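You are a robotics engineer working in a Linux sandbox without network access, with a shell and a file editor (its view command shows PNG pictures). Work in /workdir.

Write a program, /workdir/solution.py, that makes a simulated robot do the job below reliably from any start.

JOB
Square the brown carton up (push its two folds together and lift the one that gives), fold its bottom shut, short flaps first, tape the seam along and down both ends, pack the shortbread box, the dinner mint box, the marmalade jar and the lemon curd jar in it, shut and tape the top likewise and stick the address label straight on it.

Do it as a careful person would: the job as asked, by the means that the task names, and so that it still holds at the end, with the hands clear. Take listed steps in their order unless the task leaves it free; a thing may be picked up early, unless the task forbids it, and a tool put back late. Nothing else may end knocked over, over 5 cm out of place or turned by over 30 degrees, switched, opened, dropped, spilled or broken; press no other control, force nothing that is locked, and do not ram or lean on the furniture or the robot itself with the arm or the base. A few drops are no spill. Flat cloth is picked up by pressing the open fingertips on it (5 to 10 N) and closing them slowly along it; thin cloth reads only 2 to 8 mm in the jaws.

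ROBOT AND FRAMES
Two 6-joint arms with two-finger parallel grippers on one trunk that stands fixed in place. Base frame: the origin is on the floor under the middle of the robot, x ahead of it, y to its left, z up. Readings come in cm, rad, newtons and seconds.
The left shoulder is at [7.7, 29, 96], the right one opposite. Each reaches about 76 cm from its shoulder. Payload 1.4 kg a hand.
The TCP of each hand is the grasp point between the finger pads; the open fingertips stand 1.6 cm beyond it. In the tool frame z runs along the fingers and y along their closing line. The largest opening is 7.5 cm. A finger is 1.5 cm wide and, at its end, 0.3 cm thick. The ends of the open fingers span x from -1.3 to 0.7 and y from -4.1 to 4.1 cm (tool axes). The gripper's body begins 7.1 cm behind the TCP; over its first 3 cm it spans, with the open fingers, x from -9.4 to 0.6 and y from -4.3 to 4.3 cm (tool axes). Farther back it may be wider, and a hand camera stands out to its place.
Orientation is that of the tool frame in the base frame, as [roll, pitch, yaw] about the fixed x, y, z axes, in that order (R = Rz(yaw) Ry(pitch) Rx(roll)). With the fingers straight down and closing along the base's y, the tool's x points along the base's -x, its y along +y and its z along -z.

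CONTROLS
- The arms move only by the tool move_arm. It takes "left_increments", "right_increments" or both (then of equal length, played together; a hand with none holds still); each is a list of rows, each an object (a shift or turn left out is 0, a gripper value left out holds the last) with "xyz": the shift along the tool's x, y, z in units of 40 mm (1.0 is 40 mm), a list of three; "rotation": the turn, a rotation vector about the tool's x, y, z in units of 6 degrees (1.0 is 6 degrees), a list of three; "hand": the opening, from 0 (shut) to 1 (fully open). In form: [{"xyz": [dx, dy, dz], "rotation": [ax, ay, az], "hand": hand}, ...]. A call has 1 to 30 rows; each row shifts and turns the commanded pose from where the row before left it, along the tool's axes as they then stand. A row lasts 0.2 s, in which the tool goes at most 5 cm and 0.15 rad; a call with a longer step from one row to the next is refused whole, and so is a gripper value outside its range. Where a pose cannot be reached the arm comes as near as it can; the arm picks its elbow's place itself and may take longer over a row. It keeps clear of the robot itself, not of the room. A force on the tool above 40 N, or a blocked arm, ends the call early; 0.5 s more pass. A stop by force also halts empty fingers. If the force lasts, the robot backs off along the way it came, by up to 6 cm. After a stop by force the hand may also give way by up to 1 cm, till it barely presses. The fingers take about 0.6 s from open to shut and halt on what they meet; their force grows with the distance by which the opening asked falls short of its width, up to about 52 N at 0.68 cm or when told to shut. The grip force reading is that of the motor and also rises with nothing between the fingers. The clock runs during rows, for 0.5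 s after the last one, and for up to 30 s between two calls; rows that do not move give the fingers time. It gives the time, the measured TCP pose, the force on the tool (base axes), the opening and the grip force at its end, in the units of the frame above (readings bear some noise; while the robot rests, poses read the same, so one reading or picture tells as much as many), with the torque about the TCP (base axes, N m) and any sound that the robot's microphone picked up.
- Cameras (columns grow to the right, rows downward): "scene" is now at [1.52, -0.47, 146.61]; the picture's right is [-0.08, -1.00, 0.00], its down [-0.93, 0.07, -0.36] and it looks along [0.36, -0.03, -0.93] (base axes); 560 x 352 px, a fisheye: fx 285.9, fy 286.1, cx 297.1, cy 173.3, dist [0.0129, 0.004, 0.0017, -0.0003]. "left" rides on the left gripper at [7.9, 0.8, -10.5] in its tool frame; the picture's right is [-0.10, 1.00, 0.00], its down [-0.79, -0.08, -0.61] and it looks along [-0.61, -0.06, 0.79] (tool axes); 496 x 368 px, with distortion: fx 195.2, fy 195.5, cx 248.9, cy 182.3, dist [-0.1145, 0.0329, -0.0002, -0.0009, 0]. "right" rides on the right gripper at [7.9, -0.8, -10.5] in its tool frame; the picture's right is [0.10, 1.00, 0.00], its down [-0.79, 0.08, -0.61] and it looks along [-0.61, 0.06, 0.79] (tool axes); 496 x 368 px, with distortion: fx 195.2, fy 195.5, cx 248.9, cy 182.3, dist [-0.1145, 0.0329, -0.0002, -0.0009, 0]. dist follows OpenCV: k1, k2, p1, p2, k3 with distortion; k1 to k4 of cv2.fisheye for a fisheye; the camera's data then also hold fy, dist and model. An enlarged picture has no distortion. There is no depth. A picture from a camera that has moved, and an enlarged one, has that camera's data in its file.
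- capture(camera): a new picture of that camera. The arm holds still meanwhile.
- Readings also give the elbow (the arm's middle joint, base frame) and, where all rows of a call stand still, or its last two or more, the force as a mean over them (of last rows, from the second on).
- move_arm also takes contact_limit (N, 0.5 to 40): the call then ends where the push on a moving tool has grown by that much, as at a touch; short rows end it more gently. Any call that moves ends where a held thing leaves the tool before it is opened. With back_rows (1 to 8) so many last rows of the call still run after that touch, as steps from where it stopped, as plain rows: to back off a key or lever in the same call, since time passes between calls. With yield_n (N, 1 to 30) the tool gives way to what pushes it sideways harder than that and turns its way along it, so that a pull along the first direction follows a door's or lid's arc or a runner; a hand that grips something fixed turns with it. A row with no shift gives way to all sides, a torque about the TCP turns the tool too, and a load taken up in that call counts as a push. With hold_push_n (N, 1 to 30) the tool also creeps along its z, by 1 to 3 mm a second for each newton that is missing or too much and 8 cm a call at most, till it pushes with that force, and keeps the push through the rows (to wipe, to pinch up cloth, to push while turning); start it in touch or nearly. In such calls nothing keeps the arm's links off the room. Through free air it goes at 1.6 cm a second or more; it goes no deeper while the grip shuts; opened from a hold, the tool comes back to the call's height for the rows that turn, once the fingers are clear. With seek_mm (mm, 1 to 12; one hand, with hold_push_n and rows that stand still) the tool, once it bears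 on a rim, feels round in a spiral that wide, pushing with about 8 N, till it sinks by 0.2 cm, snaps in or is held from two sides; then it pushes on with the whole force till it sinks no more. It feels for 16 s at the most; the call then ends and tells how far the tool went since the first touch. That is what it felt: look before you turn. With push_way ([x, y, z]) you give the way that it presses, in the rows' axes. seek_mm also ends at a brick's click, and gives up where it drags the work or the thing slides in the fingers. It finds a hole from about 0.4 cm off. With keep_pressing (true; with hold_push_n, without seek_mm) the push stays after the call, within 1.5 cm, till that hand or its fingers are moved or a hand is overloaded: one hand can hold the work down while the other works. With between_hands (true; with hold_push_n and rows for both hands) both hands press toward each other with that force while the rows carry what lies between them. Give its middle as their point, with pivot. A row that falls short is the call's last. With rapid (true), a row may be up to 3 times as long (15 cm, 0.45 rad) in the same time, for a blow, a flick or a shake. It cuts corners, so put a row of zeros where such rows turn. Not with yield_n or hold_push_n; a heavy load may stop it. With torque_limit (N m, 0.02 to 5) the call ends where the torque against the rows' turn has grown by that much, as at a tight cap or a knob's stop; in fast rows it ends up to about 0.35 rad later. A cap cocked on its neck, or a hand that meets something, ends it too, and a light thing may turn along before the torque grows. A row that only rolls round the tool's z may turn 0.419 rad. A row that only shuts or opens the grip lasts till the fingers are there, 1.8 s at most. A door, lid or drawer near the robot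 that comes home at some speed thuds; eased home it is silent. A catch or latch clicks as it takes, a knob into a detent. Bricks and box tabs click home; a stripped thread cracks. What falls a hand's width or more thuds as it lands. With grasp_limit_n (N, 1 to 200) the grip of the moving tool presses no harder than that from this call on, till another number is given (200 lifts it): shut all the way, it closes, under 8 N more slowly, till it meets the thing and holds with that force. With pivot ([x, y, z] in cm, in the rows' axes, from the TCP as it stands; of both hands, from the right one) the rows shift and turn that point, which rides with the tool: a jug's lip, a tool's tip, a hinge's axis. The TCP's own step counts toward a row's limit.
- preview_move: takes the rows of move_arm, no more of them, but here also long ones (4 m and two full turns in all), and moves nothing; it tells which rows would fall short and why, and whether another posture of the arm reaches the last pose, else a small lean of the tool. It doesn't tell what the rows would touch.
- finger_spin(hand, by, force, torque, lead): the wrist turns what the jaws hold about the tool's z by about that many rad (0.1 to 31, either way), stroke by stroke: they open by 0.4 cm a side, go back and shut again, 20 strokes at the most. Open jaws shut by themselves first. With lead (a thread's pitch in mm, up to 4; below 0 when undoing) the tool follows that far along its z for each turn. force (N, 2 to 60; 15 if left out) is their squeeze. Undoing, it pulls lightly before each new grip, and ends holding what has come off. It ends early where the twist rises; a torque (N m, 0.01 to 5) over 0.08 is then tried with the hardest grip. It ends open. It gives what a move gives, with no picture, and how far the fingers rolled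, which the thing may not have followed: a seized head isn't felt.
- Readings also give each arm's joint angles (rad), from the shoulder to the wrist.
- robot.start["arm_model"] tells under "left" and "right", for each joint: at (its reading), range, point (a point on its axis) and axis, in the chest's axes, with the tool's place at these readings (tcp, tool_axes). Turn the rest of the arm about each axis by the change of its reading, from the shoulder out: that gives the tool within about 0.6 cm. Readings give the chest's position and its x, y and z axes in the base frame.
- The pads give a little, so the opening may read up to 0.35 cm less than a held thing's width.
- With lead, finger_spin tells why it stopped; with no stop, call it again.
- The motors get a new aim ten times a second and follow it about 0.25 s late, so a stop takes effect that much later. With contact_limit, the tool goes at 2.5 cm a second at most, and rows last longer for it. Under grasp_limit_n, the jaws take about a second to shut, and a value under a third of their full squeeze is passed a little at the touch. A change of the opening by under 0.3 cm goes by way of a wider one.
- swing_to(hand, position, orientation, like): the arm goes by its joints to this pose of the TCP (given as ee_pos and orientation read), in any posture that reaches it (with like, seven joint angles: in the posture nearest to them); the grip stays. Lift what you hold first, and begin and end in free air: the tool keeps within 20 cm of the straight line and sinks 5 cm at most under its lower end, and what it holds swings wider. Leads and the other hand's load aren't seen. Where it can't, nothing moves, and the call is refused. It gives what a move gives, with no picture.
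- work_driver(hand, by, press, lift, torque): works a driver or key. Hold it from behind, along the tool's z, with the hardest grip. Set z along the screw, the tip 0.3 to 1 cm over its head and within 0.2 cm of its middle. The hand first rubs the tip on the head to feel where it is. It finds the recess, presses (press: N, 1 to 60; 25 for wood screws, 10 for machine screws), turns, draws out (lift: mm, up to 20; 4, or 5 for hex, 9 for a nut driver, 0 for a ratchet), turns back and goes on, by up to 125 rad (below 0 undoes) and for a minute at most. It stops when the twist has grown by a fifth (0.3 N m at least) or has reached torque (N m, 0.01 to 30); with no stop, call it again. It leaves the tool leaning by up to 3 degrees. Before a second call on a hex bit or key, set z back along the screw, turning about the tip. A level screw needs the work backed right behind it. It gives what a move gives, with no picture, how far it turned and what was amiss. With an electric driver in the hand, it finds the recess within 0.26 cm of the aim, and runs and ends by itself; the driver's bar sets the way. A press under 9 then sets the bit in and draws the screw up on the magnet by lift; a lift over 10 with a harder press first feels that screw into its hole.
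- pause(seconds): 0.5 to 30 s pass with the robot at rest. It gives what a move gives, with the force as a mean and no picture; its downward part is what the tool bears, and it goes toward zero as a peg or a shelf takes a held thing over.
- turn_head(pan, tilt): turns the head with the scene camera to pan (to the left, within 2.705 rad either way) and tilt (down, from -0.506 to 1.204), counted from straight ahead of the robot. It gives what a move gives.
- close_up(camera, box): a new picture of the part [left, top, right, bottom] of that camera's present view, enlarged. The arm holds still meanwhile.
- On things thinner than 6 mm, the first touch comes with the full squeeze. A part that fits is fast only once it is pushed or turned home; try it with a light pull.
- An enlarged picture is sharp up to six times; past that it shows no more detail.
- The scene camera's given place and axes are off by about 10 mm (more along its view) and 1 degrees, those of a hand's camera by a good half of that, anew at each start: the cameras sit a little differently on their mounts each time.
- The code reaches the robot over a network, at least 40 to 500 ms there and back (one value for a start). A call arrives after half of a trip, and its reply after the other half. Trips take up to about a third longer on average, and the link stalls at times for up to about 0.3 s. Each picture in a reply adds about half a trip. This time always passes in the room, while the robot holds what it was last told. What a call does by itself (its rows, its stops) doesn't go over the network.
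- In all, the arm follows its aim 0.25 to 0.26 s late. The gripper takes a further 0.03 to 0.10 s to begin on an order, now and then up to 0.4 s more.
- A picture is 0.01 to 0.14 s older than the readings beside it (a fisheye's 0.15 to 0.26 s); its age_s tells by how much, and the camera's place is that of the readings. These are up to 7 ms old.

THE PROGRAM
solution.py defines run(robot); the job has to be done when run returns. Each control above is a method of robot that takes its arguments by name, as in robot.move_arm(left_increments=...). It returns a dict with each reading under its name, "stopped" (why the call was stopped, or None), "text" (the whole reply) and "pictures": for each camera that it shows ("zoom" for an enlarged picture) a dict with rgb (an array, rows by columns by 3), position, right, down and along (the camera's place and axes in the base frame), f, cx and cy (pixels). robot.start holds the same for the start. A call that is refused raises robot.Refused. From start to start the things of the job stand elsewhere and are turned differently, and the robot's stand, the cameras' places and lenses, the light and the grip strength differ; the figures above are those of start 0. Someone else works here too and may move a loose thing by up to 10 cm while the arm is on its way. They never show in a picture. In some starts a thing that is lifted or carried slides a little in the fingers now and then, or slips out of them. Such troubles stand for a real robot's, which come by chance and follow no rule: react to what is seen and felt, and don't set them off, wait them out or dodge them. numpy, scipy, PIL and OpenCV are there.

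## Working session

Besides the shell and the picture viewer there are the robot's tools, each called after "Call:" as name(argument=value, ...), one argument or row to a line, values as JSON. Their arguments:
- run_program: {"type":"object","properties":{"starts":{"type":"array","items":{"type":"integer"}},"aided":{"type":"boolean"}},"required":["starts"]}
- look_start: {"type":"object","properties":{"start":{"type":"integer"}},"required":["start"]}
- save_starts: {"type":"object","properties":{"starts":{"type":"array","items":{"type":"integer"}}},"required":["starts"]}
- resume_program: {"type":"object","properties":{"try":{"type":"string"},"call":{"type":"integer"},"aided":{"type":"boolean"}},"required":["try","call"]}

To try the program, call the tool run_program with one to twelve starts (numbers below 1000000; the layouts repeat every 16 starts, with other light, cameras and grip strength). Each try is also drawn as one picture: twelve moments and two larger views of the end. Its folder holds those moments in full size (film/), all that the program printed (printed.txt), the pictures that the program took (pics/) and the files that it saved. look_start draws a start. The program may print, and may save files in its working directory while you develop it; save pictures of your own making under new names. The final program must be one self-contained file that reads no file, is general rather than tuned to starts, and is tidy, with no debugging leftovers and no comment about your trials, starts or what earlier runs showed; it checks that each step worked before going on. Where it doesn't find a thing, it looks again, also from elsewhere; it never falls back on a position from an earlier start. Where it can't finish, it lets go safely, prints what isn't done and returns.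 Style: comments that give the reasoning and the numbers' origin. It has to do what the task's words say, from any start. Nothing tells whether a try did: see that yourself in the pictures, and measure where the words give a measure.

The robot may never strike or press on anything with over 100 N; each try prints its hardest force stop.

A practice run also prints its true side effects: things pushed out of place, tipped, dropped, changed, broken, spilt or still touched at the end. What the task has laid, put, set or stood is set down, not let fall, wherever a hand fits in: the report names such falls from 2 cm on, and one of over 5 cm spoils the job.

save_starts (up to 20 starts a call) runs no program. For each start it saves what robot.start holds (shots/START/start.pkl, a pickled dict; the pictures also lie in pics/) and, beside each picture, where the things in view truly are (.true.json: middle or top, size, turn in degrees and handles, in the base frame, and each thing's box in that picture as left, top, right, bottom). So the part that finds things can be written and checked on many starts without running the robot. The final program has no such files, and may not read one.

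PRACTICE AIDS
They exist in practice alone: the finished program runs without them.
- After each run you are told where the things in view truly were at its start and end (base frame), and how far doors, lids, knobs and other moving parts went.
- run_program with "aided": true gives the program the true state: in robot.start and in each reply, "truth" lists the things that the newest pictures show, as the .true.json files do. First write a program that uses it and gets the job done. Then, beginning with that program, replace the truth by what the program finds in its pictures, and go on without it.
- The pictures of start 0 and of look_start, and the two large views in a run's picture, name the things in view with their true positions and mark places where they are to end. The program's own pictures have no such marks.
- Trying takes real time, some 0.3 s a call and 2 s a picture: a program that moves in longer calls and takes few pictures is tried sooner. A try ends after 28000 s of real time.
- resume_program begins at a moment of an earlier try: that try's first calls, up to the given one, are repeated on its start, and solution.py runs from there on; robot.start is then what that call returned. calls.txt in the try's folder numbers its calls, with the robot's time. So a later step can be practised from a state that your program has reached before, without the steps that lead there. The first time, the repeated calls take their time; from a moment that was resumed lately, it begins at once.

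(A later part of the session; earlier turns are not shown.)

```bash
cd /workdir; wc -l s3/*.py; cat s3/a_geom.py s3/b_kin.py
```

```text
   84 s3/a_geom.py
  185 s3/b_kin.py
  167 s3/c_motion.py
   98 s3/d_things.py
   56 s3/dev.py
   54 s3/e_truth.py
  226 s3/f_job.py
   69 s3/g_1flaps.py
  195 s3/g_2tape.py
   11 s3/run.py
 1145 total
import math

import cv2
import numpy as np
from scipy.optimize import least_squares

# ---------------------------------------------------------------- geometry
# Lengths are in cm and forces in N. Angles are in degrees, except for joints.

X, Y, Z = np.eye(3)
I3 = np.eye(3)
ZERO = np.zeros(3)
norm = np.linalg.norm


def V(*a):
    return np.array(a, float)


def unit(v):
    return v / norm(v)


def cross(a, b):
    return V(a[1] * b[2] - a[2] * b[1], a[2] * b[0] - a[0] * b[2], a[0] * b[1] - a[1] * b[0])


def sin(a):
    return math.sin(math.radians(a))


def cos(a):
    return math.cos(math.radians(a))


def wrap(a, period=360):
    return (a + period / 2) % period - period / 2


def heading(a):
    """The level direction at azimuth a."""
    return V(cos(a), sin(a), 0)


def azimuth(v):
    return math.degrees(math.atan2(v[1], v[0]))


def rmat(v):
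    """Rotation vector (rad) to matrix."""
    return cv2.Rodrigues(np.array(v, float))[0]


def rvec(R):
    """Matrix to rotation vector (rad), exact for small turns too."""
    v = V(R[2, 1] - R[1, 2], R[0, 2] - R[2, 0], R[1, 0] - R[0, 1]) / 2
    s, c = norm(v), (np.trace(R) - 1) / 2
    if c < -0.99:
        return cv2.Rodrigues(R)[0].ravel()
    return v * (math.atan2(s, c) / s if s > 1e-9 else 1.0)


def rot(axis, a):
    return rmat(unit(axis) * math.radians(a))


def frame(z, x):
    """The axes with the given z, and x as near the given one as can be."""
    z = unit(z)
    x = unit(x - z * (x @ z))
    return np.column_stack([x, cross(z, x), z])


DOWN = frame(-Z, -X)


class Failed(Exception):
    """A step could not be done."""



def expect(ok, otherwise):
    if not ok:
        raise Failed(otherwise)

# ---------------------------------------------------------------- the arms' model
# Link lengths and joint ranges are those of robot.start["arm_model"]. Its third
# joint is fixed, which leaves six: pan, three pitches, wrist yaw and roll.

SIDE = {'left': 1, 'right': -1}
OTHER = {'left': 'right', 'right': 'left'}
LOW = V(-2.583, -1.536, 0.035, -1.536, 0.035, -2.059)
HIGH = V(3.019, 2.059, 3.054, 1.536, 3.107, 2.059)
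UPPER, FORE, CRANK = 26.4, math.hypot(24.5, 6), math.atan2(6, 24.5)
WRIST = V(-4.4, 0, -16.63)          # where the yaw and roll axes meet, in tool axes
SPRING = V(80, 80, 80, 10, 10, 10)  # N m per rad by which a joint lags its command
TIP = V(0, 0, 1.5)
# On the fingers' sloping edge, which is level when they tilt by 40 degrees: a point 4 cm from
# the tip, and the point midway between tip and heel.
FINGER_EDGE, FINGER_BAR = V(-3.2, 0, -1.4), V(-5.05, 0, -2.05)


def solve(hand, p, R):
    """Joint angles for a TCP pose, and how far each is from its limit (rad, below 0 if past)."""
    s = SIDE[hand]
    w = p + R @ WRIST - V(6, 30 * s, 96)
    pan = math.atan2(w[1], w[0])
    ca, sa = math.cos(pan), math.sin(pan)
    (xx, _, zx), (xy, _, zy), (xz, _, zz) = ca * R[0] + sa * R[1], ca * R[1] - sa * R[0], R[2]
    yaw, pitch = math.asin(max(-1, min(1, zy))), math.atan2(-zx, -zz)
    ct, st, cb, sb = math.cos(pitch), math.sin(pitch), math.cos(yaw), math.sin(yaw)
    roll = math.atan2(-(st * sb * xx + cb * xy + ct * sb * xz), st * xz - ct * xx)
    r, h = math.hypot(w[0], w[1]) - 2 + 7.4 * st, w[2] + 7.4 * ct
    d = math.hypot(r, h)
    bend = math.acos(max(-1, min(1, (d * d - UPPER ** 2 - FORE ** 2) / (2 * UPPER * FORE))))
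    lift = math.atan2(r, h) - math.atan2(FORE * math.sin(bend), UPPER + FORE * math.cos(bend))
    elbow = bend + CRANK
    wrist = (pitch - lift - elbow) % (2 * math.pi) - math.pi
    q = V(-s * pan, lift, elbow, wrist, math.pi / 2 + s * yaw, s * roll)
    slack = np.minimum(q - LOW, HIGH - q)
    slack[2] = min(HIGH[2] - elbow, (UPPER + FORE - d) / 8)  # the straight elbow is a limit too
    return q, slack


def links(hand, q):
    """Shoulder, elbow and wrist-pitch points, the last link's axes, and the TCP pose."""
    s = SIDE[hand]
    R = rmat((0, 0, -s * q[0]))
    shoulder = V(6, 30 * s, 96) + 2 * R[:, 0]
    elbow = shoulder + UPPER * (R @ V(math.sin(q[1]), 0, math.cos(q[1])))
    knuckle = elbow + R @ rmat((0, q[1] + q[2] - math.pi / 2, 0)) @ V(24.5, 0, 6)
    link = R @ rmat((0, q[1] + q[2] + q[3] - math.pi, 0))
    R = link @ rmat((s * (q[4] - math.pi / 2), 0, 0)) @ rmat((0, 0, s * q[5])) @ DOWN
    return shoulder, elbow, knuckle, link, knuckle - 7.4 * link[:, 2] - R @ WRIST, R


def tool_pose(hand, q):
    return links(hand, q)[4:]


def jacobian(hand, q):
    """Tool shift (m) and turn (rad) per rad of each joint."""
    p, R = tool_pose(hand, q)
    moved = [tool_pose(hand, q + 1e-5 * e) for e in np.eye(6)]
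    return np.array([np.r_[(p2 - p) / 100, rvec(R2 @ R.T)] for p2, R2 in moved]).T / 1e-5


def deflection(hand, q, force, at=TIP, torque=ZERO):
    """The joints are springs: so far they must be told beyond q to exert a force at a tool point."""
    arm = tool_pose(hand, q)[1] @ at / 100
    return jacobian(hand, q).T @ np.r_[force, torque + cross(arm, force)] / SPRING


# The gripper as spheres (x, y, z, radius) in tool axes. A finger is a triangular plate: its
# edge on the camera's side is straight, the other slopes back to a heel. It thickens outward
# from 0.3 cm at the tip to 2.8 cm at its root.
FINGER_XZ = [(0.4, 1.3), (-0.5, 1.3), (0.3, 0), (-1.5, 0.1), (0.1, -1.4), (-2.4, -1.1), (-1.2, -2.4),
             (-0.2, -3), (-3.5, -2.5), (-2.4, -3.9), (-4.6, -3.9), (-0.6, -4.7), (-6, -5.4),
             (-0.8, -6.2), (-3.2, -6), (-8.1, -6.4)]
FINGER = np.array([(x, r, z, r) for x, z in FINGER_XZ for r in [0.15 + 0.16 * (1.6 - z)]])
PALM = np.array([(x, y, -8.3, 1.3) for x in (-8.2, -5.7, -3.1, -0.6) for y in (-3.1, -1, 1, 3.1)]
                + [(-4.4, 0, z, 3) for z in (-10.8, -13, -15)]
                + [(x, 0, -12, 0.7) for x in (-0.5, 1, 2.5, 4, 5.5)] + [(8.3, 0, -11.6, 2.1)])
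N_FINGER = 2 * len(FINGER)


def spheres(hand, q, gap, load=None):
    """The whole arm as spheres in the base frame, the fingers first."""
    shoulder, elbow, knuckle, link, p, R = links(hand, q)
    finger = FINGER + (0, gap / 2, 0, 0)
    tool = np.vstack([finger, finger * (1, -1, 1, 1), PALM] + ([] if load is None else [load]))
    tool[:, :3] = p + tool[:, :3] @ R.T
    wrist = knuckle + np.array([(0, 0, 0), (0, 0, -5), (3.5, 0, -5), (6.5, 0, -5)]) @ link.T
    fore = elbow + np.outer(np.linspace(0, 0.85, 7), knuckle - elbow)
    upper = shoulder + np.outer(np.linspace(0.4, 0.85, 4), elbow - shoulder)
    return np.vstack([tool, np.c_[np.vstack([wrist, fore, upper]), np.full(15, 4.0)]])


class Room:
    """Named blocks (middle, axes, size) that the arms keep clear of."""

    def __init__(self):
        # The robot's own deck and the pole that carries its head.
        self.blocks = {'deck': (V(4.5, 0, 84), I3, V(24, 86, 10)), 'pole': (V(-4, 0, 120), I3, V(6, 6, 70))}

    def put(self, name, middle, axes, size):
        self.blocks[name] = (middle, axes, V(*size))

    def drop(self, prefix):
        self.blocks = {k: v for k, v in self.blocks.items() if not k.startswith(prefix)}

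    def gauge(self, touch=(), ignore=(), others=None):
        """A function that gives each sphere's clearance. Fingers may meet the blocks in touch."""
        names = [k for k in self.blocks if not k.startswith(tuple(ignore))]
        middle, axes, size = (np.array([self.blocks[k][i] for k in names]) for i in range(3))
        free = np.array([k.startswith(tuple(touch)) for k in names])

        def clearance(s):
            d = np.abs((s[None, :, :3] - middle[:, None]) @ axes) - size[:, None] / 2
            d = norm(np.maximum(d, 0), axis=2) + np.minimum(d.max(2), 0)
            d[free, :N_FINGER] = 99
            d = d.min(0)
            if others is not None:
                d = np.minimum(d, (norm(s[:, None, :3] - others[:, :3], axis=2) - others[:, 3]).min(1))
            return d - s[:, 3]
        return clearance


def fit_pose(hand, point, at, R0, gauge=None, gap=0.0, weight=I3, room=1.0, spare=0.12, load=None):
    """The joint angles that put the tool point `at` on `point`, turned as near R0 as the joint
    limits (with `spare` rad left) and the obstacles (with `room` cm left) allow. `weight` says
    how much a turn about each of its rows counts. Also returns the worst shortfall."""
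    def state(v):
        R = rmat(v) @ R0
        q, slack = solve(hand, point - R @ at, R)
        short = [10 * np.maximum(0, spare - slack)]
        if gauge:
            short.append(np.maximum(0, room - gauge(spheres(hand, q, gap, load))))
        return q, np.concatenate(short)

    q, short = state(ZERO)
    if short.max() > 0:
        v = least_squares(lambda v: np.r_[weight @ v, 4 * state(v)[1]], ZERO, max_nfev=40, xtol=1e-4).x
        q, short = state(v)
    return q, short.max()


def find_path(hand, q0, q1, gauge, gap, load=None, room=2.0):
    """Way points in joint space from q0 to q1: straight if that is free, else by two random
    trees, shortened afterwards. A sphere that is nearer than `room` to something at either end
    may stay that near."""
    def clear(q):
        return gauge(spheres(hand, q, gap, load))

    c0, c1 = clear(q0), clear(q1)

    def free(q):
        near = [np.where(c < room, c - 0.25, room) + max(0, 6 * norm(q - e) - 2) for c, e in ((c0, q0), (c1, q1))]
        return q[2] > CRANK + 0.2 and np.all(clear(q) >= np.minimum(room, np.minimum(*near)))

    def edge(a, b):
        n = int(np.abs((b - a) * V(50, 50, 45, 28, 22, 14)).sum() / 2) + 2
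        order = sorted(range(1, n), key=lambda k: -(k & -k))
        return all(free(a + (b - a) * k / n) for k in order)

    if edge(q0, q1):
        return [q1]
    rng = np.random.default_rng(0)
    trees = [[[q0]], [[q1]]]
    for k in range(1500):
        mine, theirs = trees[k % 2], trees[1 - k % 2]
        aim = np.clip(q0 + (q1 - q0) * rng.random() + rng.normal(0, 0.25 + k / 1500, 6), LOW + 0.1, HIGH - 0.1)
        branch = min(mine, key=lambda b: norm(b[-1] - aim))
        q = branch[-1] + (aim - branch[-1]) * min(1, rng.uniform(0.15, 0.7) / norm(aim - branch[-1]))
        if not (free(q) and edge(branch[-1], q)):
            continue
        mine.append(branch + [q])
        for meet in sorted(theirs, key=lambda b: norm(b[-1] - q))[:2]:
            if edge(q, meet[-1]):
                path = mine[-1] + meet[::-1]
                path = path[::-1] if k % 2 else path
                for _ in range(40):
                    u, v = sorted(rng.uniform(0, len(path) - 1, 2))
                    a, b = (path[int(w)] + (path[int(w) + 1] - path[int(w)]) * (w % 1) for w in (u, v))
                    if int(u) < int(v) and edge(a, b):
                        path = path[:int(u) + 1] + [a, b] + path[int(v) + 1:]
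                return path[1:]
    raise Failed(f'no free way for the {hand} arm')
```

```bash
cd /workdir; cat s3/c_motion.py s3/d_things.py s3/dev.py s3/e_truth.py
```

```text
# ---------------------------------------------------------------- moving

class Stopped(Failed):
    """A move ended early."""


class Arms:
    """Both arms: what they read, what they were last told, and how to move them."""

    def __init__(self, robot):
        self.robot = robot
        self.last = robot.start
        self.room = Room()
        self.bias = dict.fromkeys(SIDE, ZERO)  # where the fingertips truly are, less where they read
        self.told = {h: self.joints(h) for h in SIDE}
        self.load = {h: None for h in SIDE}  # spheres of what a hand carries, in tool axes

    def pose(self, hand):
        r, p, y = self.last[hand + '_orientation']
        return self.last[hand + '_ee_pos'] + self.bias[hand], rmat(y * Z) @ rmat(p * Y) @ rmat(r * X)

    def correct(self, hand, by):
        """Take note that the hand truly is further on than was thought."""
        p, R = tool_pose(hand, self.told[hand])
        self.bias[hand] = self.bias[hand] + by
        self.told[hand] = solve(hand, p + by, R)[0]

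    def point(self, hand, at=TIP):
        p, R = self.pose(hand)
        return p + R @ at

    def joints(self, hand):
        return solve(hand, *self.pose(hand))[0]

    def gap(self, hand):
        return self.last[hand + '_finger_gap']

    def gauge(self, hand, touch=(), ignore=(), other=None):
        """Clearance from the room and from the other arm (as it stands, or at the joints given)."""
        o = OTHER[hand]
        q = self.joints(o) if other is None else other
        return self.room.gauge(touch, ignore, spheres(o, q, self.gap(o), self.load[o]))

    def move(self, ways, gaps=None, speed=15.0, rest=0, **options):
        """Play joint way points, {hand: [q, ...]}, with the hands in step, at a speed in cm/s.
        `gaps` gives finger openings in cm, {way point: opening}, each set as the hands leave for
        that way point (or after the last). `rest` rows at the end let things settle."""
        poses = {h: [tool_pose(h, self.told[h])] for h in ways}
        here = {h: self.told[h] for h in ways}
        first_row = [0]
        step, turn = min(4.6, speed / 5), min(0.14, max(0.04, speed / 110))
        for k in range(max(len(w) for w in ways.values())):
            there = {h: w[min(k, len(w) - 1)] for h, w in ways.items()}
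            n = 1
            while True:
                leg = {h: [tool_pose(h, here[h] + (there[h] - here[h]) * i / n) for i in range(n + 1)] for h in ways}
                worst = max(max(norm(b[0] - a[0]) / step, norm(rvec(a[1].T @ b[1])) / turn)
                            for v in leg.values() for a, b in zip(v, v[1:]))
                if worst <= 1:
                    break
                n = max(n + 1, int(n * worst))
            for h in ways:
                poses[h] += leg[h][1:]
            here = there
            first_row.append(first_row[-1] + n)
        rows = {}
        for h, v in poses.items():
            v = v + v[-1:] * rest
            rows[h] = [{'xyz': (R.T @ (p2 - p) / 4).tolist(), 'rotation': (np.degrees(rvec(R.T @ R2)) / 6).tolist()}
                       for (p, R), (p2, R2) in zip(v, v[1:])]
            for k, gap in (gaps or {}).items():
                rows[h][first_row[k]]['hand'] = min(1.0, gap / 7.5)
        for i in range(0, len(rows[h]), 30):
            self.last = self.robot.move_arm(**{h + '_increments': r[i:i + 30] for h, r in rows.items()}, **options)
            if self.last['stopped'] or 'short by' in self.last['text'] or 'out of reach' in self.last['text']:
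                # After a stop the robot aims both arms at where they stand.
                for h in SIDE if self.last['stopped'] else ways:
                    self.told[h] = self.joints(h)
                raise Stopped(self.last['stopped'] or 'a pose is out of reach')
        self.told.update(here)

    def grip(self, hand, gap, **options):
        self.move({hand: [self.told[hand]]}, {0: gap}, rest=2, **options)

    def shift(self, shifts, **options):
        """Move hands straight on, {hand: vector}, from where they stand, which lets off any push."""
        self.move({h: line(h, self.joints(h), by) for h, by in shifts.items()}, **options)

    def feel(self, starts, way, far, step=0.4):
        """From postures {hand: q}, step each hand along a direction till it lags: it has met something.
        The force reading is too coarse for a light touch, but the joints give, and that shows."""
        self.move({h: [offset(h, q, -way * step), q] for h, q in starts.items()}, speed=8)
        origin = {h: self.point(h) @ way for h in starts}
        for k in range(1, int(far / step) + 1):
            self.move({h: [offset(h, starts[h], way * step * k)] for h in origin}, speed=5)
            note('   feel', k, [round(step * k - self.point(h) @ way + o, 2) for h, o in origin.items()])
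            origin = {h: o for h, o in origin.items() if step * k - (self.point(h) @ way - o) < 0.5}
            if not origin:
                return
        expect(False, 'nothing was felt where it should be')

    def travel(self, goals, gap=None, touch=(), ignore=(), speed=23.0):
        """Go to postures, {hand: q}, round whatever is in the way. Fingers that are to narrow do
        so at the start; those that are to widen do so at the end."""
        def path(h, other):
            return find_path(h, self.told[h], goals[h], self.gauge(h, touch, ignore, other), self.gap(h), self.load[h])

        def go(ways):
            n = max(len(w) for w in ways.values())
            gaps = {} if gap is None else {0: min(gap, *map(self.gap, ways)), n: gap}
            self.move(ways, gaps, speed, rest=0 if gap is None else 1 + 2 * (gap > gaps[0] + 0.5))

        if len(goals) == 2:
            ways = {h: path(h, goals[OTHER[h]]) for h in goals}
            if self.apart(ways):
                return go(ways)
        # One at a time, first the hand whose goal is further from the other arm.
        for h in sorted(goals, key=lambda h: -self.gauge(h, ignore=tuple(self.room.blocks)[1:])(
                spheres(h, goals[h], self.gap(h))).min()):
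            go({h: path(h, None)})

    def apart(self, ways):
        """Whether the arms stay 3.5 cm apart when both ways are played in step."""
        for k in np.arange(0, max(len(w) for w in ways.values()), 0.1):
            a, b = (spheres(h, w[0] + (w[1] - w[0]) * (k % 1), self.gap(h), self.load[h]) for h in ways
                    for w in [([self.told[h]] + ways[h] + ways[h][-1:] * 99)[int(k):]])
            if (norm(a[:, None, :3] - b[:, :3], axis=2) - a[:, 3:] - b[:, 3]).min() < 3.5:
                return False
        return True


def reach(hand, p, R, at=ZERO):
    """Joints for a pose of a tool point, leaning the tool where a joint would hit its limit."""
    q, short = fit_pose(hand, p + R @ (TIP - at), TIP, R, spare=0.05)
    if short > 0.3:
        raise Failed(f'the {hand} arm cannot reach {np.round(p)}')
    return q


def offset(hand, q, by):
    p, R = tool_pose(hand, q)
    return reach(hand, p + by, R)


def line(hand, q, by):
    """Way points that take the tool straight on from the pose at q."""
    n = int(norm(by) / 3) + 1
    return [offset(hand, q, by * k / n) for k in range(1, n + 1)]


def camera_in(way, tilt):
    """Fingers tilted from straight down toward a level direction, the camera on that side."""
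    return frame(way * sin(tilt) - Z * cos(tilt), way * cos(tilt) + Z * sin(tilt))


def camera_out(way, tilt):
    """The same with the camera on the other side."""
    return camera_in(way, tilt) @ rot(Z, 180)


def pressing(hand, q, force, at=TIP, torque=ZERO):
    """The command that holds the arm at q while it exerts a force."""
    q = np.clip(q + deflection(hand, q, force, at, torque), LOW + 0.03, HIGH - 0.03)
    q[2] = max(q[2], CRANK + 0.12)
    return q



# ---------------------------------------------------------------- the things

TABLE = 74.0
LENGTH, WIDTH, HEIGHT = 24.0, 17.0, 10.0  # the carton, between its creases
FLAP, CARD = 8.5, 0.35
PANELS = ('left', 'right', 'far', 'near')
SHUT = dict.fromkeys(PANELS, 90.0)
LYING, ON_FLAPS, ON_BOTTOM = TABLE + 8.8, TABLE + 13.6, TABLE + 5.3  # height of its middle


class Carton:
    """The carton as a tube with a middle, a long axis u (toward its left end) and an axis n toward
    the flaps being worked on. `angle` is that of its corners (0 flat, 90 square). `flaps` are the
    angles of the four flaps at n (0 in line with their walls, 90 shut); `taped` says whether
    those at the other end are shut."""

    def __init__(self, mid, u, n, angle=90.0, flaps=None, taped=False):
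        self.mid, self.u, self.n, self.angle, self.taped = mid, u, n, angle, taped
        self.flaps = flaps or dict.fromkeys(PANELS, 0.0)
        self.w = cross(u, n)
        self.across = self.w * sin(angle) - u * cos(angle)  # along the end walls
        self.axes = np.column_stack([u, -self.w, n])

    def but(self, **changes):
        now = {k: getattr(self, k) for k in ('mid', 'u', 'n', 'angle', 'taped')}
        flaps = {k: changes.pop(k, a) for k, a in self.flaps.items()}
        return Carton(**{**now, 'flaps': flaps, **changes})

    def turned(self, R, mid):
        return self.but(mid=mid, u=R @ self.u, n=R @ self.n)

    def at(self, u=0.0, w=0.0, z=0.0):
        """A point counted from the middle of the rim."""
        return self.mid + self.u * u + self.w * w + self.n * (HEIGHT / 2 + z)

    def wall(self, k):
        """Middle, outward normal and length of a wall."""
        s = 1 if k in ('left', 'far') else -1
        if k in SIDE:
            return self.mid + s * self.u * LENGTH / 2, s * cross(self.n, self.across), WIDTH
        return self.mid + s * self.across * WIDTH / 2, s * self.w, LENGTH

    def out(self, k):
        return self.wall(k)[1]

    def flap(self, k, a):
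        """Hinge, direction and outward normal of a flap at angle a. The long flaps hinge 0.4 cm
        higher, so that they lie on the short ones."""
        mid, out, _ = self.wall(k)
        hinge = mid + self.n * (HEIGHT / 2 + (0 if k in SIDE else 0.4))
        return hinge, self.n * cos(a) - out * sin(a), out * cos(a) + self.n * sin(a)

    def blocks(self):
        """Walls and flaps as thin blocks."""
        found = {}
        for k in PANELS:
            mid, out, length = self.wall(k)
            side, under = cross(self.n, out), 0 if self.taped else FLAP
            found['box wall ' + k] = (mid + out * CARD / 2 - self.n * under / 2, np.column_stack([self.n, side, -out]),
                                      V(HEIGHT + under + 0.3, length + CARD, CARD))
            hinge, along, normal = self.flap(k, self.flaps[k])
            found['box flap ' + k] = (hinge + along * FLAP / 2 + normal * CARD / 2,
                                      np.column_stack([along, side, -normal]),
                                      V(FLAP, length - (0.6 if k in SIDE else 0), CARD))
        if self.taped:
            found['box floor'] = (self.mid - self.n * HEIGHT / 2, self.axes, V(LENGTH, WIDTH, 0.6))
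        return found

    def corners(self):
        return np.vstack([corners(*block) for block in self.blocks().values()])


def corners(mid, axes, size):
    return mid + (np.array([(i, j, k) for i in (-1, 1) for j in (-1, 1) for k in (-1, 1)]) * size / 2) @ axes.T


GOODS = {'shortbread box': V(11, 5, 3.6), 'dinner mint box': V(9, 4.5, 3),
         'marmalade jar': V(5.2, 5.2, 6), 'lemon curd jar': V(5.2, 5.2, 6)}

# The tape gun's frame has its origin in the roller, x from the handle toward the roller, y toward
# the side of the tape roll, and z up as it lies on its side. Spheres are (x, y, z, radius).
GUN_Z, ROLLER_R, GUN_WEIGHT, GUN_MASS_AT = TABLE + 2.9, 1.25, 4.4, V(-9.6, 4.5, 0)
GUN_MIDDLE, GUN_GRIP = V(-14.1, 5, 0), V(-21, 3.3, -0.5)
GUN = np.array([(0, 0, z, ROLLER_R) for z in (-1.5, 0, 1.5)] + [(-1.7, 2.2, z, 0.5) for z in (-2, 0, 2)]
               + [(-10.6 + 3.2 * cos(a), 5.7 + 3.2 * sin(a), 0, 2.7) for a in range(0, 360, 45)]
               + [(x, 3.3, 0, 1.4) for x in (-18, -21, -24, -26.5, -28.2)]
               + [(x, 0, -2.5, 0.4) for x in (-4, -8, -12, -16)])


def gun_blocks(roller, R):
    return {'gun body': (roller + R @ V(-7.5, 5, 0), R, V(17.5, 12.5, 5.8)),
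            'gun handle': (roller + R @ V(-23, 3.3, 0), R, V(13, 3, 3))}


def carried(balls, origin, R):
    return np.c_[origin + balls[:, :3] @ R.T, balls[:, 3]]


# ---------------------------------------------------------------- dev only
import pickle, builtins, glob, time, os, json
np.set_printoptions(precision=1,suppress=True,linewidth=220,legacy='1.25')
_LOG=None; DRY=bool(os.environ.get('DRY'))
def note(*a):
    global _LOG
    if _LOG is None: _LOG=open('log.txt','w')
    builtins.print(*[round(x,2) if isinstance(x,float) else x for x in a],file=_LOG,flush=True)
class Count:
    def __init__(s,r): s._r=r; s.calls=0; s.start=r.start; s.Refused=r.Refused; s.truth={t['name']:t for t in r.start.get('truth',[])}; s.now=dict(s.truth); s.shots=[]
    def __getattr__(s,k):
        if k.startswith('_'): raise AttributeError(k)
        f=getattr(s._r,k)
        def g(**a):
            s.calls+=1; r=f(**a)
            if 'truth' in r: s.now={t['name']:t for t in r['truth']}; s.truth.update(s.now)
            if r.get('stopped'): note('STOP',s.calls,r['stopped'][:110])
            if r.get('heard'): note('  heard',s.calls,r['heard'])
            for l in r.get('text','').split('\n'):
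                if 'short by' in l or 'out of reach' in l: note('  !!',s.calls,l[:250])
            return r
        return g
def _dump(o): return {k:(('obj',type(x).__name__,_dump(x)) if type(x).__module__==__name__ and not isinstance(x,Count) and k!='b' else _plain(x)) for k,x in o.__dict__.items() if k not in('robot','b','room','eye')}
def _plain(x): return x
def _load(o,d):
    for k,x in d.items():
        if isinstance(x,tuple) and len(x)==3 and isinstance(x[0],str) and x[0]=='obj': v=globals()[x[1]].__new__(globals()[x[1]]); _load(v,x[2]); x=v
        o.__dict__[k]=x
def save(j,name):
    r=j.b.robot; pickle.dump((r.calls,r.truth,r.now,_dump(j),_dump(j.b),_dump(j.eye),j.room.blocks),open(f'ck_{name}.pkl','wb')); note('== ckpt',name,'call',r.calls,'t',j.b.last['time'])
def restore(robot,run,name):
    n,tr,now,dj,db,de,bl=pickle.load(open(glob.glob(f'/workdir/runs/{run}*/ck_{name}.pkl')[0],'rb'))
    r=Count(robot); r.calls=n; r.truth=tr; r.now=now
    if os.environ.get('DRY'): robot.st=dict(db['last'])
    r.start=db['last']; j=Job(r); _load(j,dj); _load(j.b,db); _load(j.eye,de); j.room.blocks=bl; return j
def state(b):
    t=b.robot.now; g=lambda k:t.get('brown carton '+k,{}).get('now',np.nan); c=t.get('brown carton',{})
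    return f"| C{c.get('centre')} y{c.get('yaw')} t{c.get('tilt')} wall {g('left wall'):.0f} bot "+' '.join(f"{g(k+' bottom flap'):.0f}" for k in('left','right','front','back'))+' top '+' '.join(f"{g(k+' top flap'):.0f}" for k in('left','right','front','back'))
def whois(b,h,q,gap,**k):
    s=spheres(h,q,gap,b.load[h]); best=[]
    for n in b.room.blocks:
        if n.startswith(tuple(k.get('ignore',()))): continue
        r=Room(); r.blocks={n:b.room.blocks[n]}; d=r.gauge(k.get('touch',()))(s); best.append((round(d.min(),1),n,int(d.argmin())))
    o=OTHER[h]; t=spheres(o,k.get('other',b.joints(o)),b.gap(o),b.load[o]); d=norm(s[:,None,:3]-t[:,:3],axis=2)-t[:,3]-s[:,3:]
    best.append((round(d.min(),1),'arm',int(np.unravel_index(d.argmin(),d.shape)[0])))
    return sorted(best,key=lambda x:x[0])[:2]
def dproject(c,P):
    d=np.atleast_2d(P)-c['position']; x,y,z=d@c['right'],d@c['down'],d@c['along']; k=c.get('dist')
    r=np.hypot(x,y)+1e-12; t=np.arctan2(r,z); s=t*(1+k[0]*t**2+k[1]*t**4+k[2]*t**6+k[3]*t**8)/r
    return np.column_stack([c['cx']+c['f']*x*s,c['cy']+c['fy']*y*s])[0]
if DRY:
    def expect(ok,why):
        if not ok: note('  (dry)',why)
    def pressing(h,q,*a,**k): return q
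class Eye:
    def __init__(s,b): s.b=b; s.room=b.room; s.goods={}
    def snap(s,tag,P=None,size=50,camera='scene'):
        r=s.b.robot
        if P is None: pic=r.capture(camera=camera)['pictures'][camera]
        else:
            c=s.scene; u,v=dproject(c,np.asarray(P,float)); w=size/2/norm(P-c['position'])*c['f']; H,W=c['rgb'].shape[:2]
            pic=r.close_up(camera='scene',box=[int(max(0,u-w)),int(max(0,v-w)),int(min(W,u+w)),int(min(H,v+w))])['pictures']['zoom']
        if not DRY: pickle.dump((pic,r.now,{k:v for k,v in s.b.last.items() if k not in('pictures','truth')},s.room.blocks),open(f'shot_{r.calls:03d}_{tag}.pkl','wb'))
        return pic
    def table(s):
        s.b.last=s.b.robot.turn_head(pan=-.15,tilt=1.1); s.scene=s.snap('all'); t=s.b.robot.truth
        d=t.get('microwave timer dial',t.get('microwave power dial')); o=V(d['centre'][0]-58,d['centre'][1]-46.6,0); r=s.room; s.front=30+o[0]; s.side=-60+o[1]
        r.put('table',o+V(60,-9,69),I3,(60,102,10)); r.put('wall',o+V(50,-66,100),I3,(110,10,100)); r.put('wall 2',o+V(75,62,100),I3,(34,36,60)); r.put('wall 3',o+V(84,0,95),I3,(8,100,60)); s.o=o
    def flat_carton(s):
        w=s.b.robot.truth['brown carton inside']; n=-heading(w['yaw']+90); u=cross(n,Z)
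        return Carton(V(*w['top'][:2],TABLE+.6)-4.5*n-8.5*u,u,n,2.)
    def things(s):
        T=s.b.robot.truth
        for n,size in GOODS.items():
            t=T[n]; s.room.put(n,V(*t['centre']),rot(Z,t['yaw']),size)
        t=T['address label']; R=rot(Z,t['yaw']+90); s.room.put('dispenser',V(*t['centre'][:2],77.7)+R@V(2,0,0),R,(15,13,7.6))
        if 'red tape gun' not in T: T['red tape gun']={'centre':s.o+V(51.4,-41.6,76.9),'yaw':10}
    def held_gun(s,G,R0):
        s.snap('gun',G+R0@V(-10,3,0),48)
        t=s.b.robot.now.get('red tape gun')
        if DRY: return G,R0
        if t is None or 'handles' not in t: note('   (gun unseen)'); return G,R0
        c=V(*t['centre']); hd=V(*t['handles'][0])-c
        def f(v):
            R=rmat(v)@R0; e=heading(t['yaw']); hz=np.abs(R[2])@V(30.7,12.5,5.8)
            return np.r_[(R@V(-9.34,-1.7,0)-hd)/.05,(np.degrees(np.arccos(np.clip(R[2,2],-1,1)))-t['tilt'])/.3,cross(e,R[:,0])[2]/(.005*np.hypot(*R[:2,0])+1e-3),(hz-np.diff(t['foot_top_z']))/.1,v*.1]
        R=rmat(least_squares(f,np.zeros(3)).x)@R0
        return c-R@GUN_MIDDLE,R
    def gun(s,guess=None):
        if guess is not None:
            s.snap('gunlying',guess[0]+guess[1]@GUN_MIDDLE,48)
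            if DRY or 'red tape gun' not in s.b.robot.now: note('   (gun unseen)'); return guess
        t=s.b.robot.truth['red tape gun']; R=rot(Z,t['yaw']); return V(*t['centre'])-R@GUN_MIDDLE,R
    def carton(s,g):
        s.snap('carton',g.mid,52)
        if DRY: return g
        T=s.b.robot.now; nm={'left':'brown carton left wall','right':'brown carton right wall','A':'brown carton','B':'brown carton back wall'}
        P={k:V(*T[n]['centre']) for k,n in nm.items() if n in T}
        a=T.get(nm['left'],T.get(nm['right'],{})).get('now',180-T.get(nm['B'],{}).get('now',90))
        def make(v): return g.turned(rot(Z,v[2]),g.mid+V(v[0],v[1],v[3])).but(angle=a if not g.taped else 90.)
        def f(v):
            c=make(v); W=[c.wall(k)[0]+c.out(k)*.17 for k in PANELS]
            return np.concatenate([min((w-p for w in (W[:2] if k in SIDE else W[2:])),key=norm) for k,p in P.items()]+[v*.003])
        r=least_squares(f,np.zeros(4)); c=make(r.x); end='top' if g.taped else 'bottom'
        for k in PANELS:
            h=c.flap(k,0)[0]; cand=[t for n,t in T.items() if end+' flap' in n and norm(V(*t['pivot'])-h)<3]
            if cand: c.flaps[k]=cand[0]['now']
        note('  see',c.mid,round(azimuth(c.u),1),round(a),'off',r.x,'res',round(np.abs(r.fun).max(),2),len(P),[round(x) for x in c.flaps.values()]); return c
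```

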